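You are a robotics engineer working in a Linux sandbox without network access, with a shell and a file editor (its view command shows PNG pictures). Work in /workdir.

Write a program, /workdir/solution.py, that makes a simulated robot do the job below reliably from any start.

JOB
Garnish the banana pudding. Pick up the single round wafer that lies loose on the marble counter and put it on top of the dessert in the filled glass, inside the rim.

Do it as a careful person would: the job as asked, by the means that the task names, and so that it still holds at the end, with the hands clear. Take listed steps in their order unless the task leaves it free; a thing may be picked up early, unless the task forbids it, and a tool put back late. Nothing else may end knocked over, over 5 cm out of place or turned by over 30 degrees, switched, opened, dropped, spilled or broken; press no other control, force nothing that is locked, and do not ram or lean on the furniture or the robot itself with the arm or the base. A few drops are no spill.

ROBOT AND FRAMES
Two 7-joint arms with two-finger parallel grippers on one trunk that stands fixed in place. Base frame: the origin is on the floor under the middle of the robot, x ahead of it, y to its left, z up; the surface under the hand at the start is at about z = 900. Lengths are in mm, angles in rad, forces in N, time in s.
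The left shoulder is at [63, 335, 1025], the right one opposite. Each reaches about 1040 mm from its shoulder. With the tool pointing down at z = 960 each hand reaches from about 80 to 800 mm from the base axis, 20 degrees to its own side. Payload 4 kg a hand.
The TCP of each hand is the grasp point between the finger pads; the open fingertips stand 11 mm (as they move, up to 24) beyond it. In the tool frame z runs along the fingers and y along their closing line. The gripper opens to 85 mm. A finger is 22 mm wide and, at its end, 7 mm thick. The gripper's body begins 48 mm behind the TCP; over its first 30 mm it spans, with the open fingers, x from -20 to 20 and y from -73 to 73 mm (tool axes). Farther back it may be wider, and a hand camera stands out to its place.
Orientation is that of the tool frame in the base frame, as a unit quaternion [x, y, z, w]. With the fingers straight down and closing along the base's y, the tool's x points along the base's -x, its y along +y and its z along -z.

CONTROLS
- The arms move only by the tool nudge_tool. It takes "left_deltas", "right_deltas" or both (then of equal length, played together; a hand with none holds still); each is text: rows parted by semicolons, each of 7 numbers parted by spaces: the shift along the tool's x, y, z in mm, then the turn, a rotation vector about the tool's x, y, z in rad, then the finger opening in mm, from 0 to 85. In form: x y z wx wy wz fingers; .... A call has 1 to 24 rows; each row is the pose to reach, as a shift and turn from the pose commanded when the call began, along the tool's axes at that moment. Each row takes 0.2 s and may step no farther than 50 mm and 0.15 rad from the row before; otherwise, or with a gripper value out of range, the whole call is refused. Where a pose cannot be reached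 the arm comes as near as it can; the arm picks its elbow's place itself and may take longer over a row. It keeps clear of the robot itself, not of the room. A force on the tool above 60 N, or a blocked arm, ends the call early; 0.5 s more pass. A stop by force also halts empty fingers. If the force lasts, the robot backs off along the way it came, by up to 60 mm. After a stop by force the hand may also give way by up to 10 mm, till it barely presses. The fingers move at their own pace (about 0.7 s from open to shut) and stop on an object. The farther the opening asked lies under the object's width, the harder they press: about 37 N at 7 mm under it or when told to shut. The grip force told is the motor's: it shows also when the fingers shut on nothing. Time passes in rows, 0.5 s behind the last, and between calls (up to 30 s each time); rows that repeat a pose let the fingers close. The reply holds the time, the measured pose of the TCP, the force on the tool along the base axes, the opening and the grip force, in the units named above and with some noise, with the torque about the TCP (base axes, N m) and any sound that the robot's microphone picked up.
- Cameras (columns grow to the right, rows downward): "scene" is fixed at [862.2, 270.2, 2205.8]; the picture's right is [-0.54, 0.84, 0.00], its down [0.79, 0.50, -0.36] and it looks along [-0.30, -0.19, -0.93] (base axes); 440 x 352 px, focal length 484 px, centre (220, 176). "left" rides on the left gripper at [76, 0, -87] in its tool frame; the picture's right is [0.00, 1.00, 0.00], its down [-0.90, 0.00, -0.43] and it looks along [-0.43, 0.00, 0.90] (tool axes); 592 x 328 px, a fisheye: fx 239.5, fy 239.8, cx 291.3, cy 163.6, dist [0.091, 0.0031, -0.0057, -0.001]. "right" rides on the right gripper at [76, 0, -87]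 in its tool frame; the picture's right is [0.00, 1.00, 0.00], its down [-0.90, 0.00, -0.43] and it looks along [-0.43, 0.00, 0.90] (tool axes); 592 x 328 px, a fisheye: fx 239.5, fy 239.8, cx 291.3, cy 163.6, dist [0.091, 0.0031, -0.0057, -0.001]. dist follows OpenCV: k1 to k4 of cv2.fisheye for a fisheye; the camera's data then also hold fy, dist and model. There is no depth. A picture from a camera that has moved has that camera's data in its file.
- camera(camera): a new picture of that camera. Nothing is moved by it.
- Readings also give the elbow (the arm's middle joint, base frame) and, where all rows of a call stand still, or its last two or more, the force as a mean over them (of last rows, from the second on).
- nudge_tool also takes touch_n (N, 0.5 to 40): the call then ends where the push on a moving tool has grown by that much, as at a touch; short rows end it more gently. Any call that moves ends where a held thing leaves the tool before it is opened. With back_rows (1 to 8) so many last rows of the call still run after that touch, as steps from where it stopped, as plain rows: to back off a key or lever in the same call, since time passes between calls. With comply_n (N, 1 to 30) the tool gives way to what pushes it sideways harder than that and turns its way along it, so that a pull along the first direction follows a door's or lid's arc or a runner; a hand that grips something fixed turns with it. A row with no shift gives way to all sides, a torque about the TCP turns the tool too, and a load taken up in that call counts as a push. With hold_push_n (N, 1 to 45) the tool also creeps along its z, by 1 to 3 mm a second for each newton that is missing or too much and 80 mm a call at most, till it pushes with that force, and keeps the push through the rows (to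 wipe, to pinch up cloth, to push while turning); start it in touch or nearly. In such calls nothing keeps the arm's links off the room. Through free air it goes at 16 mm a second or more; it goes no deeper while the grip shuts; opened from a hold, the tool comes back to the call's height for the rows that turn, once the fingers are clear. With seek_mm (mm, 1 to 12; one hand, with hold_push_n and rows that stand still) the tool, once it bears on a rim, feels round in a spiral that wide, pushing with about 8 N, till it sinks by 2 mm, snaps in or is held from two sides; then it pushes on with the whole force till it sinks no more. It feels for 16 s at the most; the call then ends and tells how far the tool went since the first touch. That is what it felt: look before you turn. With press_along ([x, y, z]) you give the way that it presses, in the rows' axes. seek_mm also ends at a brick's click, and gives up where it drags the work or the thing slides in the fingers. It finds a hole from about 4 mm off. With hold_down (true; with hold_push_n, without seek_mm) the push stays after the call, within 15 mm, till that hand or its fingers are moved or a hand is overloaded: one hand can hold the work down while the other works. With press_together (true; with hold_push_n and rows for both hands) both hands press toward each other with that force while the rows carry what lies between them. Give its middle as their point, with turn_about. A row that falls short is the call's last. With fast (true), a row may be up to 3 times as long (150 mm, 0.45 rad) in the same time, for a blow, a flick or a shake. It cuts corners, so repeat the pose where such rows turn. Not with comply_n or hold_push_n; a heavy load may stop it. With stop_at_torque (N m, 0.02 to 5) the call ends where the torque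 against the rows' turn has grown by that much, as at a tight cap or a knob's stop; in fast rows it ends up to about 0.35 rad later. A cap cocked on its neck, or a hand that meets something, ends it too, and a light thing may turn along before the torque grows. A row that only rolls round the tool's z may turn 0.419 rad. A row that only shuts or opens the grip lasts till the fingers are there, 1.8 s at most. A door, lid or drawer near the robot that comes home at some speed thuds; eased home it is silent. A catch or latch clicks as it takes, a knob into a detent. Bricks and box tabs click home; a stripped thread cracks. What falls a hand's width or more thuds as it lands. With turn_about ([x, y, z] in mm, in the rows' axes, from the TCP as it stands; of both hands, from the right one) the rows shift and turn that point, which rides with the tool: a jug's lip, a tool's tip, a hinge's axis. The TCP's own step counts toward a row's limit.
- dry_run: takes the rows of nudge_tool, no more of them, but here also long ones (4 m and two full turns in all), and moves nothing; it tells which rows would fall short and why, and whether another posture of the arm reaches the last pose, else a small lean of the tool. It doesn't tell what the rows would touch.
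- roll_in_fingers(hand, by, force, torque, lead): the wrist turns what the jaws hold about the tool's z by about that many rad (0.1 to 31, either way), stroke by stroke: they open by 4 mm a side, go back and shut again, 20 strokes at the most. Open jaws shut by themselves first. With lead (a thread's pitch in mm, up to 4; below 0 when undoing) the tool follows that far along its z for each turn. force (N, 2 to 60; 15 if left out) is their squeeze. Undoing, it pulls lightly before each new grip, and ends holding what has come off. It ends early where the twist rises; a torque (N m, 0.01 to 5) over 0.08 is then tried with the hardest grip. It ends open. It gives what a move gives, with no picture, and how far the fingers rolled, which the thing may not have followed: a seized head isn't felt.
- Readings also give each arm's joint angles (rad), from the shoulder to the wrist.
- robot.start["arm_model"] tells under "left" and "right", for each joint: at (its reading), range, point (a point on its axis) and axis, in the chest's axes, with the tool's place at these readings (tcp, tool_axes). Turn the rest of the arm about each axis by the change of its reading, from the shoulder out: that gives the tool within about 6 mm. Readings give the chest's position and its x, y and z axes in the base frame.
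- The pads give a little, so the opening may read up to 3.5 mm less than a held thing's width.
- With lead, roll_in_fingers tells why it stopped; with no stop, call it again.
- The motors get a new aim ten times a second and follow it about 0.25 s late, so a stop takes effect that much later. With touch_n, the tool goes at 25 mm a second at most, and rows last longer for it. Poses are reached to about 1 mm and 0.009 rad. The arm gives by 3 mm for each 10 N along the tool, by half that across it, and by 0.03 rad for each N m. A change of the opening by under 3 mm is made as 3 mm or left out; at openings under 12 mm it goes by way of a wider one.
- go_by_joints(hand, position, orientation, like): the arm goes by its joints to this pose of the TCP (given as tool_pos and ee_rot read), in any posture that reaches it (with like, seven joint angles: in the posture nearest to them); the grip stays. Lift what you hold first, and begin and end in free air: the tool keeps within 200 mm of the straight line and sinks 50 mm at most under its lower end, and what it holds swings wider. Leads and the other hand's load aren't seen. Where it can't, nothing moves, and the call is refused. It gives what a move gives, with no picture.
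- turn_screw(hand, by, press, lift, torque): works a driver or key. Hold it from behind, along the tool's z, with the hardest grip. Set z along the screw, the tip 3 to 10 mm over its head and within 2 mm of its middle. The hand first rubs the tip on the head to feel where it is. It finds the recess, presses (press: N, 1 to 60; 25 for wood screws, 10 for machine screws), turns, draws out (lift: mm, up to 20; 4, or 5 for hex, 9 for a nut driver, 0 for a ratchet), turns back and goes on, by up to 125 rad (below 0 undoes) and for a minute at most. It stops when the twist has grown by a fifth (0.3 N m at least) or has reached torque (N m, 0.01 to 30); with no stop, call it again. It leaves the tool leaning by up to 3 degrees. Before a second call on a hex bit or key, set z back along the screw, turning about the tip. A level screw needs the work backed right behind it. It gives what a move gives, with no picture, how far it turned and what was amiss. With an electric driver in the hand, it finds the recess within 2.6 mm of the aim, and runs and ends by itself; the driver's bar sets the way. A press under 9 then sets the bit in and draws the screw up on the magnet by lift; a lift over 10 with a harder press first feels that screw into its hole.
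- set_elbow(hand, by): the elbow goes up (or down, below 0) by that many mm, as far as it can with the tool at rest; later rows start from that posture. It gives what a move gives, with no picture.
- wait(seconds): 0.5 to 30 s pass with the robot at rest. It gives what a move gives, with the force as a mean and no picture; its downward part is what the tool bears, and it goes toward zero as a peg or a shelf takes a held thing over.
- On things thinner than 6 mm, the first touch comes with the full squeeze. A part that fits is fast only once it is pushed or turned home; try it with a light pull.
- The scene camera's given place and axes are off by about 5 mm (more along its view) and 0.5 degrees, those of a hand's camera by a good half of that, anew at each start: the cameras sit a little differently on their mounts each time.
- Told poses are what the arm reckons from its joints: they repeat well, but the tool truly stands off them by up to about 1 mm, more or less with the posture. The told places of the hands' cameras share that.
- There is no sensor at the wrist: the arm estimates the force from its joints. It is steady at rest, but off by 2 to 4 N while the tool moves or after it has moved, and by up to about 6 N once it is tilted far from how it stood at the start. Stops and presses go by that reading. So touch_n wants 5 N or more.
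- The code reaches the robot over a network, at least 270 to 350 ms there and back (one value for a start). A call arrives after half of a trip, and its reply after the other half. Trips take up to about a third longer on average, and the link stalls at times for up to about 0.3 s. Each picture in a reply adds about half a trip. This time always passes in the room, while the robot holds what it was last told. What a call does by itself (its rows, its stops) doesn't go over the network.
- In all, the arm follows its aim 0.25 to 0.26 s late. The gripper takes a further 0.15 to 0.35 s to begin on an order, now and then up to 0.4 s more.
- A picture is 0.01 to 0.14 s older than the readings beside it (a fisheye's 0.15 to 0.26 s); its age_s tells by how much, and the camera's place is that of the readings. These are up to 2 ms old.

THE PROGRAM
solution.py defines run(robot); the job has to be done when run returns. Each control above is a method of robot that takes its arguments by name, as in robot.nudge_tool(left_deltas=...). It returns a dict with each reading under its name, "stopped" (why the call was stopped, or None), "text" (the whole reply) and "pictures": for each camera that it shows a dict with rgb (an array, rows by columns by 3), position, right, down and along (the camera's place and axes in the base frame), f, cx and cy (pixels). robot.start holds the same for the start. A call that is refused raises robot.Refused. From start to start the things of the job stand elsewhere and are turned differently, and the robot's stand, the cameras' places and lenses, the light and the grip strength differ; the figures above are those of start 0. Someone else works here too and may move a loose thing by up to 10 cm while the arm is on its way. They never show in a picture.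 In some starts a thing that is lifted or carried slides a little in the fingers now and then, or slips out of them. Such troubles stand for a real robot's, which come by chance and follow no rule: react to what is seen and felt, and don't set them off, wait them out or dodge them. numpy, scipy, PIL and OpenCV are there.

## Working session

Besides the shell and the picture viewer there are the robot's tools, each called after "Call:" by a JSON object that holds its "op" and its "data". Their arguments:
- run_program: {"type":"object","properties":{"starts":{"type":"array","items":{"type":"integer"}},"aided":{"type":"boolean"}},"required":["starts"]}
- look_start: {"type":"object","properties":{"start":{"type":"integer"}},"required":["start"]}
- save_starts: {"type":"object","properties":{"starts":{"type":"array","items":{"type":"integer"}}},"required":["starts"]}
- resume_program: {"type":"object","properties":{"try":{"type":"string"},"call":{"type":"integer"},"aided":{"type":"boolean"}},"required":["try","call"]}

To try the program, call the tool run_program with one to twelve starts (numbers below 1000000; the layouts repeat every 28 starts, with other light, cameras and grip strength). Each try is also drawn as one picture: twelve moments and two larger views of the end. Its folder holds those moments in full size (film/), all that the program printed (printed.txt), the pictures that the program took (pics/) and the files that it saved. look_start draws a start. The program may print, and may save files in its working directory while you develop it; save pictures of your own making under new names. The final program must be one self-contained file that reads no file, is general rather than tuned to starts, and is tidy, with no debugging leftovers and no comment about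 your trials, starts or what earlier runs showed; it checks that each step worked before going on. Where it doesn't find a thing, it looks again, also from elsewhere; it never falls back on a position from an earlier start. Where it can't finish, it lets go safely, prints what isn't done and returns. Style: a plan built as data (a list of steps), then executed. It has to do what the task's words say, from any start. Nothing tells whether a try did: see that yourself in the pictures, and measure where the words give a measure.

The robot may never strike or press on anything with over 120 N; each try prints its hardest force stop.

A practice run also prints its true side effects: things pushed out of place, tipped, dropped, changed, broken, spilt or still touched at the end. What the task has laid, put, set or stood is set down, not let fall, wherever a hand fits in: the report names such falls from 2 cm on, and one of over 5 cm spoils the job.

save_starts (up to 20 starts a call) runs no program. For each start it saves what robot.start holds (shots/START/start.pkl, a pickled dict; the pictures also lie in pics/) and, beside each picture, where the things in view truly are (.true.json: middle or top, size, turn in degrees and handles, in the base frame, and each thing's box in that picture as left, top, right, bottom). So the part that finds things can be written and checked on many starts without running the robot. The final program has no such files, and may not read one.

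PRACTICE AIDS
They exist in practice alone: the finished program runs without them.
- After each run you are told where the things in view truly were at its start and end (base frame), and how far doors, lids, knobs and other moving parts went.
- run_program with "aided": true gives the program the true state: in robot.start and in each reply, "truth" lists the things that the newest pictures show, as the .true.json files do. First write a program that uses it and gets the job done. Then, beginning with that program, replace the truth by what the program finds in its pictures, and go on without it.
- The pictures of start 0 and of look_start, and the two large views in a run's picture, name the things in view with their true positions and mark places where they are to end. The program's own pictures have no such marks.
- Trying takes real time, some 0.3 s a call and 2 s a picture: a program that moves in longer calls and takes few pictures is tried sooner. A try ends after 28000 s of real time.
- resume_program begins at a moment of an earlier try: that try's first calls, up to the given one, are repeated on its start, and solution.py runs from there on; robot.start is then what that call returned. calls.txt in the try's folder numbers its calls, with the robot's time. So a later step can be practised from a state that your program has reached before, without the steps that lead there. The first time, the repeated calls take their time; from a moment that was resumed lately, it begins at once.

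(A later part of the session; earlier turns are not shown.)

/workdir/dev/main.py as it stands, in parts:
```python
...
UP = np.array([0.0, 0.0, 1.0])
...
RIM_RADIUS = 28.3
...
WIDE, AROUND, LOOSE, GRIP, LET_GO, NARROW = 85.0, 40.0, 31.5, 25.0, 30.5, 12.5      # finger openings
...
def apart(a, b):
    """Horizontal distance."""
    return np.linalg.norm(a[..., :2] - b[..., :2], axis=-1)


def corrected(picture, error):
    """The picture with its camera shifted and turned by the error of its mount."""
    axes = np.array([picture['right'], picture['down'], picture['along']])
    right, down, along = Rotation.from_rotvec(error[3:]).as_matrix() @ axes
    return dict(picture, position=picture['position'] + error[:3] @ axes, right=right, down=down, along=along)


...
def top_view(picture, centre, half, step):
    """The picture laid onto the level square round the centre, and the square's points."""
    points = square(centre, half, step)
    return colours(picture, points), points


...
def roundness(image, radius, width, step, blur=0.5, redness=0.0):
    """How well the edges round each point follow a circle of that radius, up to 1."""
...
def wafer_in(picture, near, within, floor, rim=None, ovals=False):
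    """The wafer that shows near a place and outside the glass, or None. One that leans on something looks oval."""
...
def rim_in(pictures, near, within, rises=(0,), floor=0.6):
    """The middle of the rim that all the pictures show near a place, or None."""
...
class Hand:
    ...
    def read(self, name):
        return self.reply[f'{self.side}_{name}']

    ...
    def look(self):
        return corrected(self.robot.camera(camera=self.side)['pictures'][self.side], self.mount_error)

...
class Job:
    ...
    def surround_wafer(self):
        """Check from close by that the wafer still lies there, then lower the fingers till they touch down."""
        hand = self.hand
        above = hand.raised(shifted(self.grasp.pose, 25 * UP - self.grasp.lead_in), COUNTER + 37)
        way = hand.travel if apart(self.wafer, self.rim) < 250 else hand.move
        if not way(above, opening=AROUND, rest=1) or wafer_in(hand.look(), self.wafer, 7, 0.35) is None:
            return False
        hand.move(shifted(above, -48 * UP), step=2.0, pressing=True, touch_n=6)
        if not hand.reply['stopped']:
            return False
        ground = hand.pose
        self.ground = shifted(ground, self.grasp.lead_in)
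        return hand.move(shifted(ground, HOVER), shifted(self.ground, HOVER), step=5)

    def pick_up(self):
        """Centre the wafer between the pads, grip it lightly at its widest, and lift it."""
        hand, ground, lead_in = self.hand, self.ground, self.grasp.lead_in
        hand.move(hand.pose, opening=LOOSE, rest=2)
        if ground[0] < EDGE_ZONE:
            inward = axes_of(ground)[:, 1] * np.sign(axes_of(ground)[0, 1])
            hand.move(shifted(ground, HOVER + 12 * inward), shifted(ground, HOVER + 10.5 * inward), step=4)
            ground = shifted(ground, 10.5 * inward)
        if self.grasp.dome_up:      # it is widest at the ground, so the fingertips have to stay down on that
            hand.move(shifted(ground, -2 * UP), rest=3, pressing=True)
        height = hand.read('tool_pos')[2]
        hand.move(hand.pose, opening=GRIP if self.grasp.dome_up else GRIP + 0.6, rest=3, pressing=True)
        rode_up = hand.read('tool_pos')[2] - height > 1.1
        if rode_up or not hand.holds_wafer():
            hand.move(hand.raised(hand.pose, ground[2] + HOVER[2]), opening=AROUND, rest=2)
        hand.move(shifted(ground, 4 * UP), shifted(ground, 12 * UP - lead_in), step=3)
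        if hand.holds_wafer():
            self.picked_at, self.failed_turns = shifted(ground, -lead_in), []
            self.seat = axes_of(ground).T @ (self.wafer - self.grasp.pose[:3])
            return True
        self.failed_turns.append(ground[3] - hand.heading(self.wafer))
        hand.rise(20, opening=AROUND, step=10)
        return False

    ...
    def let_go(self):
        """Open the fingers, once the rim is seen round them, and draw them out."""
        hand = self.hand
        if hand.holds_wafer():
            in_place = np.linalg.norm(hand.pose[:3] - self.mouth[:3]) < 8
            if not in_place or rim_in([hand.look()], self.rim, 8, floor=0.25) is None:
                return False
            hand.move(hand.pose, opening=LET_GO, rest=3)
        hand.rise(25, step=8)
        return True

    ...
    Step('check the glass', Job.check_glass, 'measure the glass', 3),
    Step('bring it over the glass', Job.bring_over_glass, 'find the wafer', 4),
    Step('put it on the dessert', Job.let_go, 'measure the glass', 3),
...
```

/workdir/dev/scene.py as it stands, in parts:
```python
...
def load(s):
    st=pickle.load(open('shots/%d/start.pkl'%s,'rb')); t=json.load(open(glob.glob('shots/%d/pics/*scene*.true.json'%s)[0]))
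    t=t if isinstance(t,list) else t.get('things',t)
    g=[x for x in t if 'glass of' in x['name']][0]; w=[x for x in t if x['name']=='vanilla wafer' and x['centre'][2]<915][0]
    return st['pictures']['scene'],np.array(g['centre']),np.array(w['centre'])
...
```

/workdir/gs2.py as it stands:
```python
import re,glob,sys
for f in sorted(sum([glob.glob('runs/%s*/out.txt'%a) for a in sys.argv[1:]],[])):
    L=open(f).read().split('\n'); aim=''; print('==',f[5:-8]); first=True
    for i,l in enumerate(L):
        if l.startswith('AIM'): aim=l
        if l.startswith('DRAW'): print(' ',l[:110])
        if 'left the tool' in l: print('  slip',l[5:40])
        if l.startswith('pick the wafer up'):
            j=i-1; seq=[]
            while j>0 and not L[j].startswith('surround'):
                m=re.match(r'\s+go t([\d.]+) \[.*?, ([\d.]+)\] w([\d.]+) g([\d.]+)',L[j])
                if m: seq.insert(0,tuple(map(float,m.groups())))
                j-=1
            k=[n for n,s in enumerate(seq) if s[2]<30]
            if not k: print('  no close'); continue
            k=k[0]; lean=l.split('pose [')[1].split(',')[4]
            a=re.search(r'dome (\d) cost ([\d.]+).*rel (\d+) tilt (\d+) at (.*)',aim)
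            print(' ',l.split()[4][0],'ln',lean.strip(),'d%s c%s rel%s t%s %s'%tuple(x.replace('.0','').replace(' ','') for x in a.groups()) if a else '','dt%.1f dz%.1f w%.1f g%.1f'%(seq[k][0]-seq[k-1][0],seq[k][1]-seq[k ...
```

```bash
cd /workdir; cat > dev/e18.py <<'EOF'
import pickle, sys, glob
sys.path.insert(0, 'dev')
from main import *
M, S = [], []
for f in sorted(glob.glob('runs/0[23][0-9]_*/log.pkl')):
    if f[5:8] < '023': continue
    for e in pickle.load(open(f, 'rb')):
        if e['cam'] == 'scene': continue
        pic = corrected(e['pic'], e['err'])
        if e['step'] == 'put it on the dessert':
            im, pts = top_view(pic, e['rim'], 60, 0.5); sc = roundness(im, RIM_RADIUS, 1.0, 0.5) * (apart(pts, e['rim']) < 25)
            p = pts[np.unravel_index(sc.argmax(), sc.shape)]
            M.append((f[5:-8], round(sc.max(), 2), round(apart(p, e['rim']), 1), round((sc * (apart(pts, p) > 6)).max(), 2)))
        if e['step'] == 'surround the wafer':
            w = wafer_in(pic, e['wafer'], 20, 0.35)
            S.append((f[5:-8], 99 if w is None else round(apart(w.centre, e['wafer']), 1), round(e['wafer'][2]), e['w'] and round(apart(np.array(e['w']['centre']), e['wafer']), 1)))
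ok = [m for m in M if m[2] < 4]
print(len(ok), 'score', np.percentile([m[1] for m in ok], [0, 5, 50]), 'second', np.percentile([m[3] for m in ok], [50, 95, 100]), 'off', np.percentile([m[2] for m in ok], [50, 95, 100]))
print([m for m in M if m[2] >= 4])
print(len(S), np.percentile([s[1] for s in S], [50, 75, 90])); print([s for s in S if s[1] > 3])
EOF
python dev/e18.py | sed 's/np.float[0-9]*//g'; sed -n '/^AIM/,$p' runs/032_start44/out.txt | sed 's/ q4 [-0-9.]* q7 [-0-9.]*//; s/rim \[[^]]*\]//; s/ cpu[0-9.]*//' | cut -c1-110 | head -36
```

```text
36 score [0.5    0.5075 0.54  ] second [0.45   0.5125 0.54  ] off [1.5   2.925 3.4  ]
[('024_start1', (0.27), (24.7), (0.16)), ('031_start36', (0.52), (12.5), (0.52)), ('031_start40', (0.51), (12.2), (0.5)), ('032_start42', (0.62), (13.5), (0.48)), ('032_start44', (0.39), (24.7), (0.29)), ('032_start45', (0.64), (14.1), (0.54)), ('032_start47', (0.41), (20.1), (0.4)), ('032_start50', (0.38), (24.0), (0.37)), ('032_start53', (0.65), (14.7), (0.39))]
155 [0.5 1.  2.9]
[('023_start17', (3.2), 911, (3.9)), ('023_start19', (3.3), 917, (0.2)), ('023_start19', (4.4), 915, (0.5)), ('023_start19', (4.1), 916, (0.6)), ('023_start19', (3.2), 917, (1.1)), ('024_start19', (5.5), 929, (7.3)), ('026_start298', (3.3), 903, None), ('026_start298', (3.1), 903, None), ('032_start42', 99, 902, (31.0)), ('032_start44', (14.0), 902, (13.7)), ('032_start45', (14.1), 902, (14.7)), ('032_start47', 99, 902, (101.1)), ('032_start50', 99, 903, (31.1)), ('032_start53', 99, 902, (60.7))]
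AIM dome 1 cost 0.0 lead 0 lean 0.00 err [11.9, -6.8, -2.3] rel 43 tilt 0 at [-427.0, -151.0, 904.0]
  go t62.2 [400.2, -234.5, 960.7] w40.0 g0.2 Fz1  
  pic 16 right g [815. -77. 980.] w ([388.0, -228.0, 904.0], 154.0, 0)
  go t67.9 [400.0, -235.0, 922.4] w40.0 g0.8 Fz2 stopped in row 22 (right hand): the force on the tool changed
  go t69.3 [400.3, -234.8, 925.3] w40.0 g0.0 Fz1  
surround the wafer True wafer [399.9, -234.8, 901.7]  pose [400.11, -235.01, 901.2, -1.2, 0.0, -3.14]
  go t70.8 [400.2, -234.9, 925.2] w32.0 g0.0 Fz1  
  go t72.4 [410.2, -231.4, 925.4] w32.0 g0.1 Fz2  
  go t74.1 [410.6, -231.4, 923.4] w32.4 g0.9 Fz9  
  go t76.1 [409.9, -232.6, 925.7] w24.4 g4.9 Fz13  
  go t77.6 [410.0, -231.2, 925.0] w40.5 g0.1 Fz-1  
  go t79.2 [410.0, -231.6, 935.3] w40.5 g0.0 Fz-1  
  go t80.5 [409.9, -231.2, 954.9] w40.5 g0.2 Fz0  
pick the wafer up False wafer [399.9, -234.8, 901.7]  pose [409.9, -231.24, 930.4, -1.2, 0.0, -3.14]
  go t85.9 [322.3, -256.8, 955.3] w85.1 g0.1 Fz-0  
  pic 17 right g [815. -77. 980.] w ([405.0, -220.0, 904.0], 153.0, 1)
aim at the wafer True wafer [405.0, -219.4, 901.0]  pose [323.01, -256.44, 931.69, 0.28, 0.0, -3.14]
get room for the fingers True wafer [405.0, -219.4, 901.0]  pose [323.01, -256.44, 931.69, 0.28, 0.0, -3.14]
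AIM dome 1 cost 0.0 lead 0 lean 0.00 err [0.0, 0.6, -3.0] rel 73 tilt 1 at [-410.0, -143.0, 904.0]
  go t89.4 [404.6, -219.0, 960.1] w39.6 g0.1 Fz0  
  pic 18 right g [815. -77. 980.] w ([405.0, -220.0, 904.0], 153.0, 1)
  go t95.1 [405.3, -219.4, 922.7] w39.6 g0.1 Fz2 stopped in row 22 (right hand): the force on the tool changed
  go t96.5 [405.2, -219.5, 925.3] w39.6 g0.0 Fz1  
surround the wafer True wafer [405.0, -219.4, 901.0]  pose [405.23, -219.39, 901.5, 1.4, 0.0, -3.14]
  go t98.0 [405.2, -219.5, 925.3] w31.5 g0.0 Fz1  
  go t99.9 [415.3, -221.4, 925.7] w31.5 g0.6 Fz2  
  go t101.5 [415.1, -221.2, 923.3] w32.0 g1.7 Fz8  
  go t103.4 [416.3, -220.7, 927.5] w22.3 g1.2 Fz4 stopped in row 3 (right hand): the held thing left the tool;
  go t105.0 [415.0, -220.4, 926.3] w40.5 g0.1 Fz1  
  go t106.7 [414.7, -221.0, 934.1] w40.5 g0.2 Fz0  
  go t107.9 [415.1, -220.9, 953.7] w40.5 g0.1 Fz0  
pick the wafer up False wafer [405.0, -219.4, 901.0]  pose [415.57, -221.22, 930.7, 1.4, 0.0, -3.14]
  go t112.6 [328.5, -243.7, 954.6] w85.1 g0.0 Fz0  
  pic 19 right g [815. -77. 980.] w ([414.0, -222.0, 904.0], 158.0, 1)
aim at the wafer True wafer [414.0, -221.5, 901.0]  pose [328.99, -243.87, 931.0, 0.32, 0.0, -3.14]
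get room for the fingers True wafer [414.0, -221.5, 901.0]  pose [328.99, -243.87, 931.0, 0.32, 0.0, -3.14]
```

```bash
cd /workdir; python - <<'EOF'
s = open('dev/main.py').read()
def sub(a, b):
    global s
    assert s.count(a) == 1, a
    s = s.replace(a, b)
sub('''        if not way(above, opening=AROUND, rest=1) or wafer_in(hand.look(), self.wafer, 7, 0.35) is None:
            return False
''', '''        if not way(above, opening=AROUND, rest=1):
            return False
        wafer = wafer_in(hand.look(), self.wafer, 20, 0.35)
        if wafer is None or apart(wafer.centre, self.wafer) > 6.5:
            return False
''')
sub("rim_in([hand.look()], self.rim, 8, floor=0.25)", "rim_in([hand.look()], self.rim, 6, floor=0.38)")
sub("rode_up = hand.read(", "rode_up = self.grasp.dome_up and hand.read(")
open('dev/main.py', 'w').write(s)
EOF
python -m pyflakes dev/main.py 2>&1 | head; awk 'length>120' dev/main.py | wc -l; wc -l dev/main.py; cat dev/main.py dev/wrap.py > solution.py
```

```text
python3.13: No module named pyflakes
0
737 dev/main.py
```

Call:
{"op": "run_program", "data": {"starts": [1004,1033,1062,1091,2016,2045,2074,2103,2132,2161,2190,2219]}}

```text
start 1004: the program ran to its end; ended at 87 s after 46 calls; force stops 0; side effects: none; picture: runs/033_start1004/film.png
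truly, at the start (base frame, mm): vanilla wafer middle [352.0, -135.0, 904.0], turned -92.0 degrees; glass of banana pudding middle [815.0, -77.0, 980.0], turned -92.0 degrees
truly, at the end (base frame, mm): vanilla wafer middle [806.0, -72.0, 1016.0], turned -130.0 degrees; glass of banana pudding middle [815.0, -77.0, 980.0], turned -92.0 degrees; measuring jug middle [425.0, 590.0, 972.0], turned -80.0 degrees; kitchen scale tare button middle [548.0, 499.0, 919.0], slid to -0.0 (shut 0.0, open 2.0)
truly, parts that move: kitchen scale tare button slides from 0 (shut) to 2 (open) mm: -0 at the start, -0 to -0 on the way, -0 at the end; left dish cupboard door turns from 0 (shut) to 108 (open) degrees: 0 at the start, 0 to 0 on the way, 0 at the end
Done: the wafer lies on the dessert, inside the rim.

start 1033: the program ran to its end; ended at 86 s after 45 calls; force stops 0; side effects: none; picture: runs/033_start1033/film.png
truly, at the start (base frame, mm): vanilla wafer middle [498.0, -99.0, 904.0], turned 7.0 degrees; glass of banana pudding middle [815.0, -77.0, 980.0], turned -92.0 degrees
truly, at the end (base frame, mm): vanilla wafer middle [806.0, -84.0, 1017.0], turned 85.0 degrees; glass of banana pudding middle [815.0, -77.0, 980.0], turned -92.0 degrees; measuring jug middle [425.0, 590.0, 972.0], turned -80.0 degrees; kitchen scale tare button middle [548.0, 499.0, 919.0], slid to -0.0 (shut 0.0, open 2.0)
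truly, parts that move: kitchen scale tare button slides from 0 (shut) to 2 (open) mm: -0 at the start, -0 to -0 on the way, -0 at the end
Done: the wafer lies on the dessert, inside the rim.

start 1062: the program ran to its end; ended at 126 s after 64 calls; force stops 0; side effects: none; picture: runs/033_start1062/film.png
truly, at the start (base frame, mm): vanilla wafer middle [371.0, 192.0, 904.0], turned -37.0 degrees; glass of banana pudding middle [815.0, 23.0, 980.0], turned -92.0 degrees
truly, at the end (base frame, mm): vanilla wafer middle [799.0, 38.0, 1022.0], turned 50.0 degrees; glass of banana pudding middle [815.0, 23.0, 980.0], turned -92.0 degrees; measuring jug middle [425.0, 690.0, 972.0], turned -80.0 degrees; kitchen scale tare button middle [548.0, 599.0, 919.0], slid to -0.0 (shut 0.0, open 2.0)
truly, parts that move: kitchen scale tare button slides from 0 (shut) to 2 (open) mm: -0 at the start, -0 to -0 on the way, -0 at the end; top utensil unit drawer slides from 0 (shut) to 475 (open) mm: 0 at the start, 0 to 0 on the way, 0 at the end; left dish cupboard door turns from 0 (shut) to 108 (open) degrees: 0 at the start, 0 to 0 on the way, 0 at the end
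Could not see it on the dessert; going back to: find the wafer.
Done: the wafer lies on the dessert, inside the rim.

start 1091: the program ran to its end; ended at 111 s after 59 calls; force stops 0; side effects: none; picture: runs/033_start1091/film.png
truly, at the start (base frame, mm): vanilla wafer middle [539.0, 87.0, 904.0], turned 161.0 degrees; glass of banana pudding middle [815.0, 23.0, 980.0], turned -92.0 degrees
truly, at the end (base frame, mm): vanilla wafer middle [813.0, 16.0, 1014.0], turned 48.0 degrees; glass of banana pudding middle [815.0, 23.0, 980.0], turned -92.0 degrees; measuring jug middle [425.0, 690.0, 972.0], turned -80.0 degrees; kitchen scale tare button middle [548.0, 599.0, 919.0], slid to -0.0 (shut 0.0, open 2.0)
truly, parts that move: kitchen scale tare button slides from 0 (shut) to 2 (open) mm: -0 at the start, -0 to -0 on the way, -0 at the end
Could not bring it over the glass; going back to: find the wafer.
Done: the wafer lies on the dessert, inside the rim.

start 2016: the program ran to its end; ended at 115 s after 58 calls; force stops 0; side effects: none; picture: runs/033_start2016/film.png
truly, at the start (base frame, mm): vanilla wafer middle [432.0, 143.0, 904.0], turned -116.0 degrees; glass of banana pudding middle [765.0, 23.0, 980.0], turned -92.0 degrees; banana slice middle [685.0, -148.0, 937.0], turned 74.0 degrees
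truly, at the end (base frame, mm): vanilla wafer middle [762.0, 17.0, 1014.0], turned -128.0 degrees; glass of banana pudding middle [765.0, 23.0, 980.0], turned -92.0 degrees; kitchen scale tare button middle [498.0, 599.0, 919.0], slid to -0.0 (shut 0.0, open 2.0); stand mixer beater middle [670.0, -560.0, 1031.0], turned to 0.0 degrees (shut 0.0, open 180.0)
truly, parts that move: kitchen scale tare button slides from 0 (shut) to 2 (open) mm: -0 at the start, -0 to -0 on the way, -0 at the end; stand mixer beater turns from 0 (shut) to 180 (open) degrees: 0 at the start, 0 to 0 on the way, 0 at the end; top utensil unit drawer slides from 0 (shut) to 475 (open) mm: 0 at the start, 0 to 0 on the way, 0 at the end
Could not carry it to the glass; going back to: find the wafer.
Done: the wafer lies on the dessert, inside the rim.

start 2045: the program ran to its end; ended at 88 s after 46 calls; force stops 0; side effects: none; picture: runs/033_start2045/film.png
truly, at the start (base frame, mm): vanilla wafer middle [426.0, -108.0, 904.0], turned -12.0 degrees; glass of banana pudding middle [865.0, -77.0, 980.0], turned -92.0 degrees
truly, at the end (base frame, mm): vanilla wafer middle [859.0, -65.0, 1017.0], turned 16.0 degrees; glass of banana pudding middle [865.0, -77.0, 980.0], turned -92.0 degrees; measuring jug middle [475.0, 590.0, 972.0], turned -80.0 degrees; kitchen scale tare button middle [598.0, 499.0, 919.0], slid to -0.0 (shut 0.0, open 2.0)
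truly, parts that move: kitchen scale tare button slides from 0 (shut) to 2 (open) mm: -0 at the start, -0 to -0 on the way, -0 at the end; left dish cupboard door turns from 0 (shut) to 108 (open) degrees: 0 at the start, 0 to 0 on the way, 0 at the end
Done: the wafer lies on the dessert, inside the rim.

start 2074: the program ran to its end; ended at 89 s after 45 calls; force stops 0; side effects: none; picture: runs/033_start2074/film.png
truly, at the start (base frame, mm): vanilla wafer middle [539.0, 106.0, 904.0], turned 4.0 degrees; glass of banana pudding middle [815.0, -27.0, 980.0], turned -92.0 degrees
truly, at the end (base frame, mm): vanilla wafer middle [810.0, -10.0, 1016.0], turned 10.0 degrees; glass of banana pudding middle [815.0, -27.0, 980.0], turned -92.0 degrees; measuring jug middle [425.0, 640.0, 972.0], turned -80.0 degrees; kitchen scale tare button middle [548.0, 549.0, 919.0], slid to -0.0 (shut 0.0, open 2.0)
truly, parts that move: kitchen scale tare button slides from 0 (shut) to 2 (open) mm: -0 at the start, -0 to -0 on the way, -0 at the end; top utensil unit drawer slides from 0 (shut) to 475 (open) mm: 0 at the start, 0 to 0 on the way, 0 at the end
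Done: the wafer lies on the dessert, inside the rim.

start 2103: the program ran to its end; ended at 85 s after 45 calls; force stops 0; side effects: none; picture: runs/033_start2103/film.png
truly, at the start (base frame, mm): vanilla wafer middle [486.0, -97.0, 904.0], turned 4.0 degrees; glass of banana pudding middle [865.0, -77.0, 980.0], turned -92.0 degrees
truly, at the end (base frame, mm): vanilla wafer middle [859.0, -65.0, 1017.0], turned 99.0 degrees; glass of banana pudding middle [865.0, -77.0, 980.0], turned -92.0 degrees; measuring jug middle [475.0, 590.0, 972.0], turned -80.0 degrees; kitchen scale tare button middle [598.0, 499.0, 919.0], slid to -0.0 (shut 0.0, open 2.0)
truly, parts that move: kitchen scale tare button slides from 0 (shut) to 2 (open) mm: -0 at the start, -0 to -0 on the way, -0 at the end; left dish cupboard door turns from 0 (shut) to 108 (open) degrees: 0 at the start, 0 to 0 on the way, 0 at the end
Done: the wafer lies on the dessert, inside the rim.

start 2132: the program ran to its end; ended at 168 s after 87 calls; force stops 0; side effects: none; picture: runs/033_start2132/film.png
truly, at the start (base frame, mm): vanilla wafer middle [528.0, -75.0, 904.0], turned 110.0 degrees; glass of banana pudding middle [815.0, -77.0, 980.0], turned -92.0 degrees
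truly, at the end (base frame, mm): vanilla wafer middle [808.0, -68.0, 1016.0], turned -153.0 degrees; glass of banana pudding middle [815.0, -77.0, 980.0], turned -92.0 degrees; measuring jug middle [425.0, 590.0, 972.0], turned -80.0 degrees; kitchen scale tare button middle [548.0, 499.0, 919.0], slid to -0.0 (shut 0.0, open 2.0)
truly, parts that move: kitchen scale tare button slides from 0 (shut) to 2 (open) mm: -0 at the start, -0 to -0 on the way, -0 at the end
Could not carry it to the glass; going back to: find the wafer.
Could not bring it over the glass; going back to: find the wafer.
Could not bring it over the glass; going back to: find the wafer.
Done: the wafer lies on the dessert, inside the rim.

start 2161: the program ran to its end; ended at 89 s after 45 calls; force stops 0; side effects: none; picture: runs/033_start2161/film.png
truly, at the start (base frame, mm): vanilla wafer middle [570.0, 11.0, 904.0], turned 115.0 degrees; glass of banana pudding middle [865.0, -77.0, 980.0], turned -92.0 degrees
truly, at the end (base frame, mm): vanilla wafer middle [859.0, -61.0, 1018.0], turned 97.0 degrees; glass of banana pudding middle [865.0, -77.0, 980.0], turned -92.0 degrees; measuring jug middle [475.0, 590.0, 972.0], turned -80.0 degrees; kitchen scale tare button middle [598.0, 499.0, 919.0], slid to -0.0 (shut 0.0, open 2.0)
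truly, parts that move: kitchen scale tare button slides from 0 (shut) to 2 (open) mm: -0 at the start, -0 to -0 on the way, -0 at the end; top utensil unit drawer slides from 0 (shut) to 475 (open) mm: 0 at the start, 0 to 0 on the way, 0 at the end
Done: the wafer lies on the dessert, inside the rim.

start 2190: the program ran to its end; ended at 84 s after 45 calls; force stops 0; side effects: none; picture: runs/033_start2190/film.png
truly, at the start (base frame, mm): vanilla wafer middle [497.0, 230.0, 904.0], turned -134.0 degrees; glass of banana pudding middle [865.0, -27.0, 980.0], turned -92.0 degrees
truly, at the end (base frame, mm): vanilla wafer middle [858.0, -18.0, 1017.0], turned -152.0 degrees; glass of banana pudding middle [865.0, -27.0, 980.0], turned -92.0 degrees; measuring jug middle [475.0, 640.0, 972.0], turned -80.0 degrees
truly, parts that move: kitchen scale tare button slides from 0 (shut) to 2 (open) mm: -0 at the start, -0 to -0 on the way, -0 at the end; top utensil unit drawer slides from 0 (shut) to 475 (open) mm: 0 at the start, 0 to 0 on the way, 0 at the end; second utensil unit drawer slides from 0 (shut) to 475 (open) mm: 0 at the start, 0 to 0 on the way, 0 at the end
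Done: the wafer lies on the dessert, inside the rim.

start 2219: the program ran to its end; ended at 85 s after 45 calls; force stops 0; side effects: none; picture: runs/033_start2219/film.png
truly, at the start (base frame, mm): vanilla wafer middle [522.0, 87.0, 904.0], turned -139.0 degrees; glass of banana pudding middle [815.0, 23.0, 980.0], turned -92.0 degrees
truly, at the end (base frame, mm): vanilla wafer middle [810.0, 18.0, 1015.0], turned -20.0 degrees; glass of banana pudding middle [815.0, 23.0, 980.0], turned -92.0 degrees
truly, parts that move: kitchen scale tare button slides from 0 (shut) to 2 (open) mm: -0 at the start, -0 to -0 on the way, -0 at the end; top utensil unit drawer slides from 0 (shut) to 475 (open) mm: 0 at the start, 0 to 0 on the way, 0 at the end
Done: the wafer lies on the dessert, inside the rim.
```

```bash
cd /workdir; python gs2.py 033_start1062 033_start1091 033_start2016 033_start2132; grep -h "^AREA\|^MOUTH" runs/033_*/out.txt | cut -c1-10 | tr '\n' ' '; for s in 1062 1091 2132; do echo; grep "^aim" runs/033_start$s/out.txt | sed 's/.*cpu[0-9.]* //; s/pose.*//'; done; python - <<'EOF'
import sys, pickle, numpy as np, cv2
sys.path.insert(0,'dev')
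from main import *
tiles=[]
for s in (1004,1033,1062,1091,2016,2045,2074,2103,2132,2161,2190,2219):
    L=pickle.load(open(f'runs/033_start{s}/log.pkl','rb'))
    e=L[-1]; p=corrected(e['pic'],e['err'])
    im,_=top_view(p,e['rim']-22*UP,50,0.5)
    im=np.ascontiguousarray(np.clip(im,0,255).astype(np.uint8)[::-1,::-1,::-1])
    cv2.putText(im,str(s),(4,18),0,0.6,(255,0,0),2)
    tiles.append(im)
cv2.imwrite('v/m.png',np.vstack([np.hstack(tiles[:6]),np.hstack(tiles[6:])]))
EOF
```

```text
== 033_start1062
  T ln 0.0  dt2.2 dz0.4 w27.6 g11.5
  slip t75.3 [776.2, 29.5, 1090.2] w24.0 g
  T ln 0.55  dt1.9 dz0.4 w27.6 g10.2
== 033_start1091
  T ln 0.0  dt2.1 dz0.4 w27.7 g6.8
  slip t69.4 [687.8, 27.5, 1040.8] w25.1 g
  T ln 0.25  dt1.6 dz0.0 w27.7 g6.5
== 033_start2016
  T ln 0.0  dt1.8 dz0.4 w28.0 g10.3
  slip t71.1 [548.6, 26.5, 968.7] w24.0 g0
  T ln 0.0  dt1.7 dz0.5 w28.5 g5.9
== 033_start2132
  T ln 0.0  dt1.9 dz0.2 w28.0 g10.7
  slip t66.4 [589.3, -78.3, 968.3] w24.4 g
  T ln 0.0  dt2.0 dz0.4 w28.0 g8.6
  slip t94.5 [719.0, -80.4, 1065.9] w24.9 
  T ln 0.7  dt1.6 dz0.5 w28.3 g8.4
  slip t125.1 [709.0, -79.2, 1053.7] w25.5
  T ln 0.0  dt2.0 dz0.4 w28.0 g12.5
MOUTH 0.50 AREA 601 MOUTH 0.56 AREA 483 MOUTH 0.34 AREA 0 MOUTH 0.57 AREA 297 MOUTH 0.52 AREA 585 MOUTH 0.60 AREA 617 MOUTH 0.57 AREA 650 MOUTH 0.52 AREA 531 MOUTH 0.53 AREA 637 MOUTH 0.48 AREA 639 MOUTH 0.51 AREA 458 MOUTH 0.53 AREA 638 MOUTH 0.55 AREA 508 
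wafer [369.0, 193.6, 902.9] rim [813.0, 25.0, 1041.0] 
wafer [748.9, -9.5, 928.4] rim [813.0, 25.0, 1041.0] 

wafer [540.2, 86.9, 901.1] rim [816.5, 23.5, 1041.0] 
wafer [670.2, 39.7, 924.0] rim [816.5, 23.5, 1041.0] 

wafer [527.4, -74.6, 901.0] rim [814.0, -76.5, 1040.0] 
wafer [587.4, -86.9, 901.0] rim [814.0, -76.5, 1040.0] 
wafer [751.6, -117.4, 927.9] rim [814.0, -76.5, 1040.0] 
wafer [609.4, -51.0, 901.0] rim [814.0, -76.5, 1040.0] 
```

View /workdir/v/m.png

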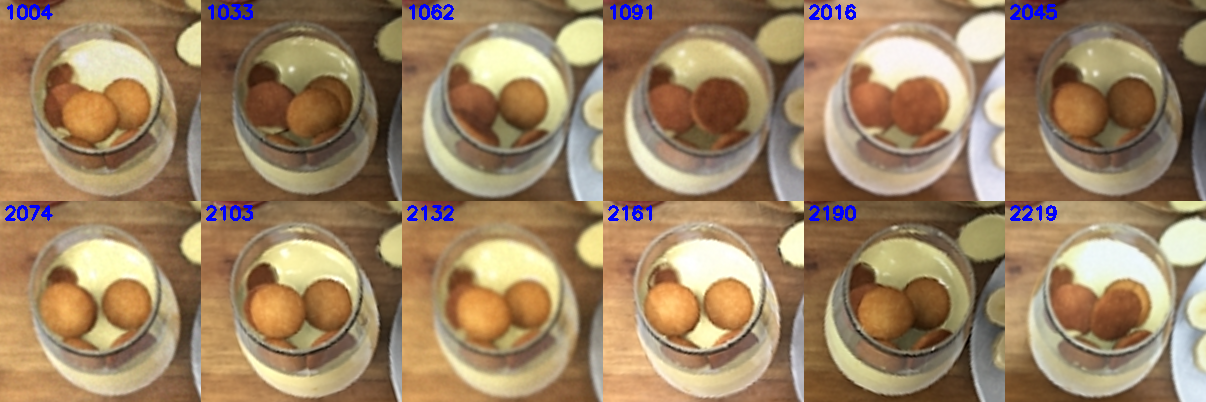

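```bash
cd /workdir; sed -i "s/Job.bring_over_glass, 'find the wafer', 4)/Job.bring_over_glass, 'find the wafer', 6)/" dev/main.py; python - <<'EOF'
import ast, re
src = open('dev/main.py').read(); t = ast.parse(src)
names = set()
for n in ast.walk(t):
    if isinstance(n, (ast.FunctionDef, ast.ClassDef)): names.add(n.name)
    if isinstance(n, ast.Name) and isinstance(n.ctx, ast.Store): names.add(n.id)
    if isinstance(n, ast.Attribute) and isinstance(n.ctx, ast.Store): names.add(n.attr)
    if isinstance(n, ast.alias): names.add(n.asname or n.name)
    if isinstance(n, ast.arg): names.add(n.arg)
print([n for n in names if len(re.findall(r'\b%s\b' % re.escape(n), src)) < 2])
print(re.findall(r'(?i).*\b(?:open\(|pickle|truth|trial|debug|start \d).*', src))
EOF
sed -n '/    def surround_wafer/,$p' dev/main.py
```

```text
['run']
[]
    def surround_wafer(self):
        """Check from close by that the wafer still lies there, then lower the fingers till they touch down."""
        hand = self.hand
        above = hand.raised(shifted(self.grasp.pose, 25 * UP - self.grasp.lead_in), COUNTER + 37)
        way = hand.travel if apart(self.wafer, self.rim) < 250 else hand.move
        if not way(above, opening=AROUND, rest=1):
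            return False
        wafer = wafer_in(hand.look(), self.wafer, 20, 0.35)
        if wafer is None or apart(wafer.centre, self.wafer) > 6.5:
            return False
        hand.move(shifted(above, -48 * UP), step=2.0, pressing=True, touch_n=6)
        if not hand.reply['stopped']:
            return False
        ground = hand.pose
        self.ground = shifted(ground, self.grasp.lead_in)
        return hand.move(shifted(ground, HOVER), shifted(self.ground, HOVER), step=5)

    def pick_up(self):
        """Centre the wafer between the pads, grip it lightly at its widest, and lift it."""
        hand, ground, lead_in = self.hand, self.ground, self.grasp.lead_in
        hand.move(hand.pose, opening=LOOSE, rest=2)
        if ground[0] < EDGE_ZONE:
            inward = axes_of(ground)[:, 1] * np.sign(axes_of(ground)[0, 1])
            hand.move(shifted(ground, HOVER + 12 * inward), shifted(ground, HOVER + 10.5 * inward), step=4)
            ground = shifted(ground, 10.5 * inward)
        if self.grasp.dome_up:      # it is widest at the ground, so the fingertips have to stay down on that
            hand.move(shifted(ground, -2 * UP), rest=3, pressing=True)
        height = hand.read('tool_pos')[2]
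        hand.move(hand.pose, opening=GRIP if self.grasp.dome_up else GRIP + 0.6, rest=3, pressing=True)
        rode_up = self.grasp.dome_up and hand.read('tool_pos')[2] - height > 1.1
        if rode_up or not hand.holds_wafer():
            hand.move(hand.raised(hand.pose, ground[2] + HOVER[2]), opening=AROUND, rest=2)
        hand.move(shifted(ground, 4 * UP), shifted(ground, 12 * UP - lead_in), step=3)
        if hand.holds_wafer():
            self.picked_at, self.failed_turns = shifted(ground, -lead_in), []
            self.seat = axes_of(ground).T @ (self.wafer - self.grasp.pose[:3])
            return True
        self.failed_turns.append(ground[3] - hand.heading(self.wafer))
        hand.rise(20, opening=AROUND, step=10)
        return False

    def still_holding(self):
        """Whether the wafer is in the fingers; if not, it is to be sought under the hand."""
        if not self.hand.holds_wafer():
            self.wafer = np.r_[self.hand.pose[:2], np.mean(WAFER_HEIGHTS)]
        return self.hand.holds_wafer()

    def carry(self):
        """Carry the wafer low to the bare counter in front of the glass."""
        hand = self.hand
        low = hand.pose_over(self.rim - [215, 0, 0], COUNTER + 45, lean=0.2)
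        clear = COUNTER + (35 if hand.pose[0] < low[0] else 65)
        arrived = hand.move(hand.raised(hand.pose + 0.1 * (low - hand.pose), clear), low, step=30)
        return self.still_holding() and arrived

    def check_glass(self):
        """Make sure that the glass still stands where it was measured."""
        now = glasses_in_scene(self.scene_picture())
        before = min(self.glasses, key=lambda place: apart(place, self.rim))
        if any(apart(place, before) < 7 for place in now):
            return True
        self.glasses = now or self.glasses
        return False

    def bring_over_glass(self):
        """Bring the wafer over the glass and lower it as far as the fingers fit."""
        hand = self.hand
        ahead = level(hand.heading(self.rim))
        lean = hand.pose_at(self.rim + 20 * UP + 8 * ahead)[4]
        mouth = hand.pose_at(self.rim + 4.5 * UP + 2 * ahead, lean)
        self.mouth = mouth = shifted(mouth, -0.6 * axes_of(mouth) @ self.seat * [1, 1, 0])
        beside = shifted(mouth, 24 * UP + 55 * (hand.pose[:3] - mouth[:3]) * [1, 1, 0] / apart(hand.pose, mouth))
        if hand.holds_wafer() and hand.move(beside, shifted(mouth, 24 * UP), shifted(mouth, 14 * UP)):
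            hand.move(mouth, step=3, rest=1, touch_n=6)
        return self.still_holding() or apart(hand.pose, self.rim) < 45

    def let_go(self):
        """Open the fingers, once the rim is seen round them, and draw them out."""
        hand = self.hand
        if hand.holds_wafer():
            in_place = np.linalg.norm(hand.pose[:3] - self.mouth[:3]) < 8
            if not in_place or rim_in([hand.look()], self.rim, 6, floor=0.38) is None:
                return False
            hand.move(hand.pose, opening=LET_GO, rest=3)
        hand.rise(25, step=8)
        return True

    def inspect(self):
        """Check that a new wafer lies in the glass."""
        if not self.hand.travel(self.over_rim(60, 0, 50), opening=WIDE, rest=2):
            return False
        return new_wafer_area(self.dessert, self.hand.look(), self.rim) > 210

    def put_back(self):
        """Set a wafer that is still held down where it was taken."""
        hand = self.hand
        if hand.holds_wafer():
            hand.travel(shifted(self.picked_at, 15 * UP))
            hand.move(shifted(self.picked_at, HOVER), step=2, touch_n=6)
            hand.move(hand.pose, opening=AROUND, rest=2)
            self.wafer = self.picked_at[:3]

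    def withdraw(self):
        """Leave the hand empty and out of the way."""
        if self.hand is not None:
            self.put_back()
            self.hand.park()


# When a step fails, the work goes back to the step named beside it, so many times at most.
PLAN = [
    Step('look round', Job.look_round, 'look round', 3),
    Step('spot the wafer', Job.find_wafer, 'look round', 2),
    Step('calibrate the hand camera', Job.calibrate_camera, 'spot the wafer', 4),
    Step('measure the glass', Job.measure_glass, 'look round', 3),
    Step('find the wafer', Job.find_wafer, 'find the wafer', 2),
    Step('aim at the wafer', Job.aim, 'find the wafer', 6),
    Step('get room for the fingers', Job.free_wafer, 'find the wafer', 4),
    Step('surround the wafer', Job.surround_wafer, 'find the wafer', 6),
    Step('pick the wafer up', Job.pick_up, 'aim at the wafer', 12),
    Step('carry it to the glass', Job.carry, 'find the wafer', 6),
    Step('check the glass', Job.check_glass, 'measure the glass', 3),
    Step('bring it over the glass', Job.bring_over_glass, 'find the wafer', 6),
    Step('put it on the dessert', Job.let_go, 'measure the glass', 3),
    Step('see it on the dessert', Job.inspect, 'find the wafer', 4),
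]


def execute(plan, job):
    """Work through the plan; gives the step that could not be done, or None."""
    names = [step.name for step in plan]
    failures, index = Counter(), 0
    while index < len(plan):
        step = plan[index]
        if job.attempt(step.action):
            index += 1
            continue
        failures[step.name] += 1
        if failures[step.name] >= step.tries:
            return step
        print(f'Could not {step.name}; going back to: {step.back_to}.')
        index = names.index(step.back_to)
    return None


def run(robot):
    job = Job(robot)
    stuck = execute(PLAN, job)
    job.attempt(Job.withdraw)
    if stuck is None:
        print('Done: the wafer lies on the dessert, inside the rim.')
    else:
        print(f'Not done: could not {stuck.name}, so the pudding is not known to be garnished.')
```

```bash
cd /workdir; sed 's/self.rim) > 210/self.rim) > 9999/' dev/main.py > /tmp/m.py; cat /tmp/m.py dev/wrap.py > solution.py
```

```text
(no output)
```

Call:
{"op": "run_program", "data": {"starts": [56,57,64,67], "aided": true}}

```text
start 56: the program ran to its end; ended at 168 s after 96 calls; force stops 0; side effects: none; picture: runs/034_start56/film.png
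truly, at the start (base frame, mm): vanilla wafer middle [432.0, 143.0, 904.0], turned -116.0 degrees; glass of banana pudding middle [765.0, 23.0, 980.0], turned -92.0 degrees; banana slice middle [685.0, -148.0, 937.0], turned 74.0 degrees
truly, at the end (base frame, mm): vanilla wafer middle [755.0, 22.0, 1017.0], turned 73.0 degrees; glass of banana pudding middle [765.0, 23.0, 980.0], turned -92.0 degrees; measuring jug middle [375.0, 690.0, 972.0], turned -80.0 degrees; kitchen scale tare button middle [498.0, 599.0, 919.0], slid to -0.0 (shut 0.0, open 2.0); stand mixer beater middle [670.0, -560.0, 1031.0], turned to 0.0 degrees (shut 0.0, open 180.0)
truly, parts that move: kitchen scale tare button slides from 0 (shut) to 2 (open) mm: -0 at the start, -0 to -0 on the way, -0 at the end; stand mixer beater turns from 0 (shut) to 180 (open) degrees: 0 at the start, 0 to 0 on the way, 0 at the end; top utensil unit drawer slides from 0 (shut) to 475 (open) mm: 0 at the start, 0 to 0 on the way, 0 at the end
Could not see it on the dessert; going back to: find the wafer.
Could not find the wafer; going back to: find the wafer.
Not done: could not find the wafer, so the pudding is not known to be garnished.

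start 57: the program ran to its end; ended at 175 s after 94 calls; force stops 0; side effects: none; picture: runs/034_start57/film.png
truly, at the start (base frame, mm): vanilla wafer middle [426.0, -108.0, 904.0], turned -12.0 degrees; glass of banana pudding middle [865.0, -77.0, 980.0], turned -92.0 degrees
truly, at the end (base frame, mm): vanilla wafer middle [861.0, -62.0, 1017.0], turned 103.0 degrees; glass of banana pudding middle [865.0, -77.0, 980.0], turned -92.0 degrees; measuring jug middle [475.0, 590.0, 972.0], turned -80.0 degrees; kitchen scale tare button middle [598.0, 499.0, 919.0], slid to -0.0 (shut 0.0, open 2.0)
truly, parts that move: kitchen scale tare button slides from 0 (shut) to 2 (open) mm: -0 at the start, -0 to -0 on the way, -0 at the end; left dish cupboard door turns from 0 (shut) to 108 (open) degrees: 0 at the start, 0 to 0 on the way, 0 at the end
Could not see it on the dessert; going back to: find the wafer.
Could not find the wafer; going back to: find the wafer.
Not done: could not find the wafer, so the pudding is not known to be garnished.

start 64: the program ran to its end; ended at 177 s after 94 calls; force stops 0; side effects: none; picture: runs/034_start64/film.png
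truly, at the start (base frame, mm): vanilla wafer middle [390.0, 238.0, 904.0], turned -92.0 degrees; glass of banana pudding middle [765.0, -77.0, 980.0], turned -92.0 degrees
truly, at the end (base frame, mm): vanilla wafer middle [763.0, -83.0, 1019.0], turned 169.0 degrees; glass of banana pudding middle [765.0, -77.0, 980.0], turned -92.0 degrees; measuring jug middle [375.0, 590.0, 972.0], turned -80.0 degrees; kitchen scale tare button middle [498.0, 499.0, 919.0], slid to -0.0 (shut 0.0, open 2.0); kitchen scale middle [580.0, 560.0, 909.0], turned -86.0 degrees
truly, parts that move: kitchen scale tare button slides from 0 (shut) to 2 (open) mm: -0 at the start, -0 to -0 on the way, -0 at the end; top utensil unit drawer slides from 0 (shut) to 475 (open) mm: 0 at the start, 0 to 0 on the way, 0 at the end; second utensil unit drawer slides from 0 (shut) to 475 (open) mm: 0 at the start, 0 to 0 on the way, 0 at the end
Could not see it on the dessert; going back to: find the wafer.
Could not find the wafer; going back to: find the wafer.
Not done: could not find the wafer, so the pudding is not known to be garnished.

start 67: the program ran to its end; ended at 217 s after 114 calls; force stops 0; side effects: none; picture: runs/034_start67/film.png
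truly, at the start (base frame, mm): vanilla wafer middle [397.0, 223.0, 904.0], turned -6.0 degrees; glass of banana pudding middle [865.0, 23.0, 980.0], turned -92.0 degrees
truly, at the end (base frame, mm): vanilla wafer middle [863.0, 14.0, 1014.0], turned -112.0 degrees; glass of banana pudding middle [865.0, 23.0, 980.0], turned -92.0 degrees; measuring jug middle [475.0, 690.0, 972.0], turned -80.0 degrees
truly, parts that move: kitchen scale tare button slides from 0 (shut) to 2 (open) mm: -0 at the start, -0 to -0 on the way, -0 at the end; top utensil unit drawer slides from 0 (shut) to 475 (open) mm: 0 at the start, 0 to 0 on the way, 0 at the end; left dish cupboard door turns from 0 (shut) to 108 (open) degrees: 0 at the start, 0 to 0 on the way, 0 at the end
Could not carry it to the glass; going back to: find the wafer.
Could not see it on the dessert; going back to: find the wafer.
Could not find the wafer; going back to: find the wafer.
Not done: could not find the wafer, so the pudding is not known to be garnished.
```

```bash
cd /workdir; cp dev/main.py solution.py; grep -n "9999\|dev wrapper\|make_drops\|pickle" solution.py; grep -n "> 210" solution.py; python -c "import ast; ast.parse(open('solution.py').read()); print('ok')"; md5sum solution.py; python -c "print([(s, s % 28) for s in (3004,3033,3062,3091,3120,3149,3178,3207,3236,3265,3294,3323)])"
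```

```text
676:        return new_wafer_area(self.dessert, self.hand.look(), self.rim) > 210
ok
d0117e1547f6dd2f30e7077cac0bcc97  solution.py
[(3004, 8), (3033, 9), (3062, 10), (3091, 11), (3120, 12), (3149, 13), (3178, 14), (3207, 15), (3236, 16), (3265, 17), (3294, 18), (3323, 19)]
```

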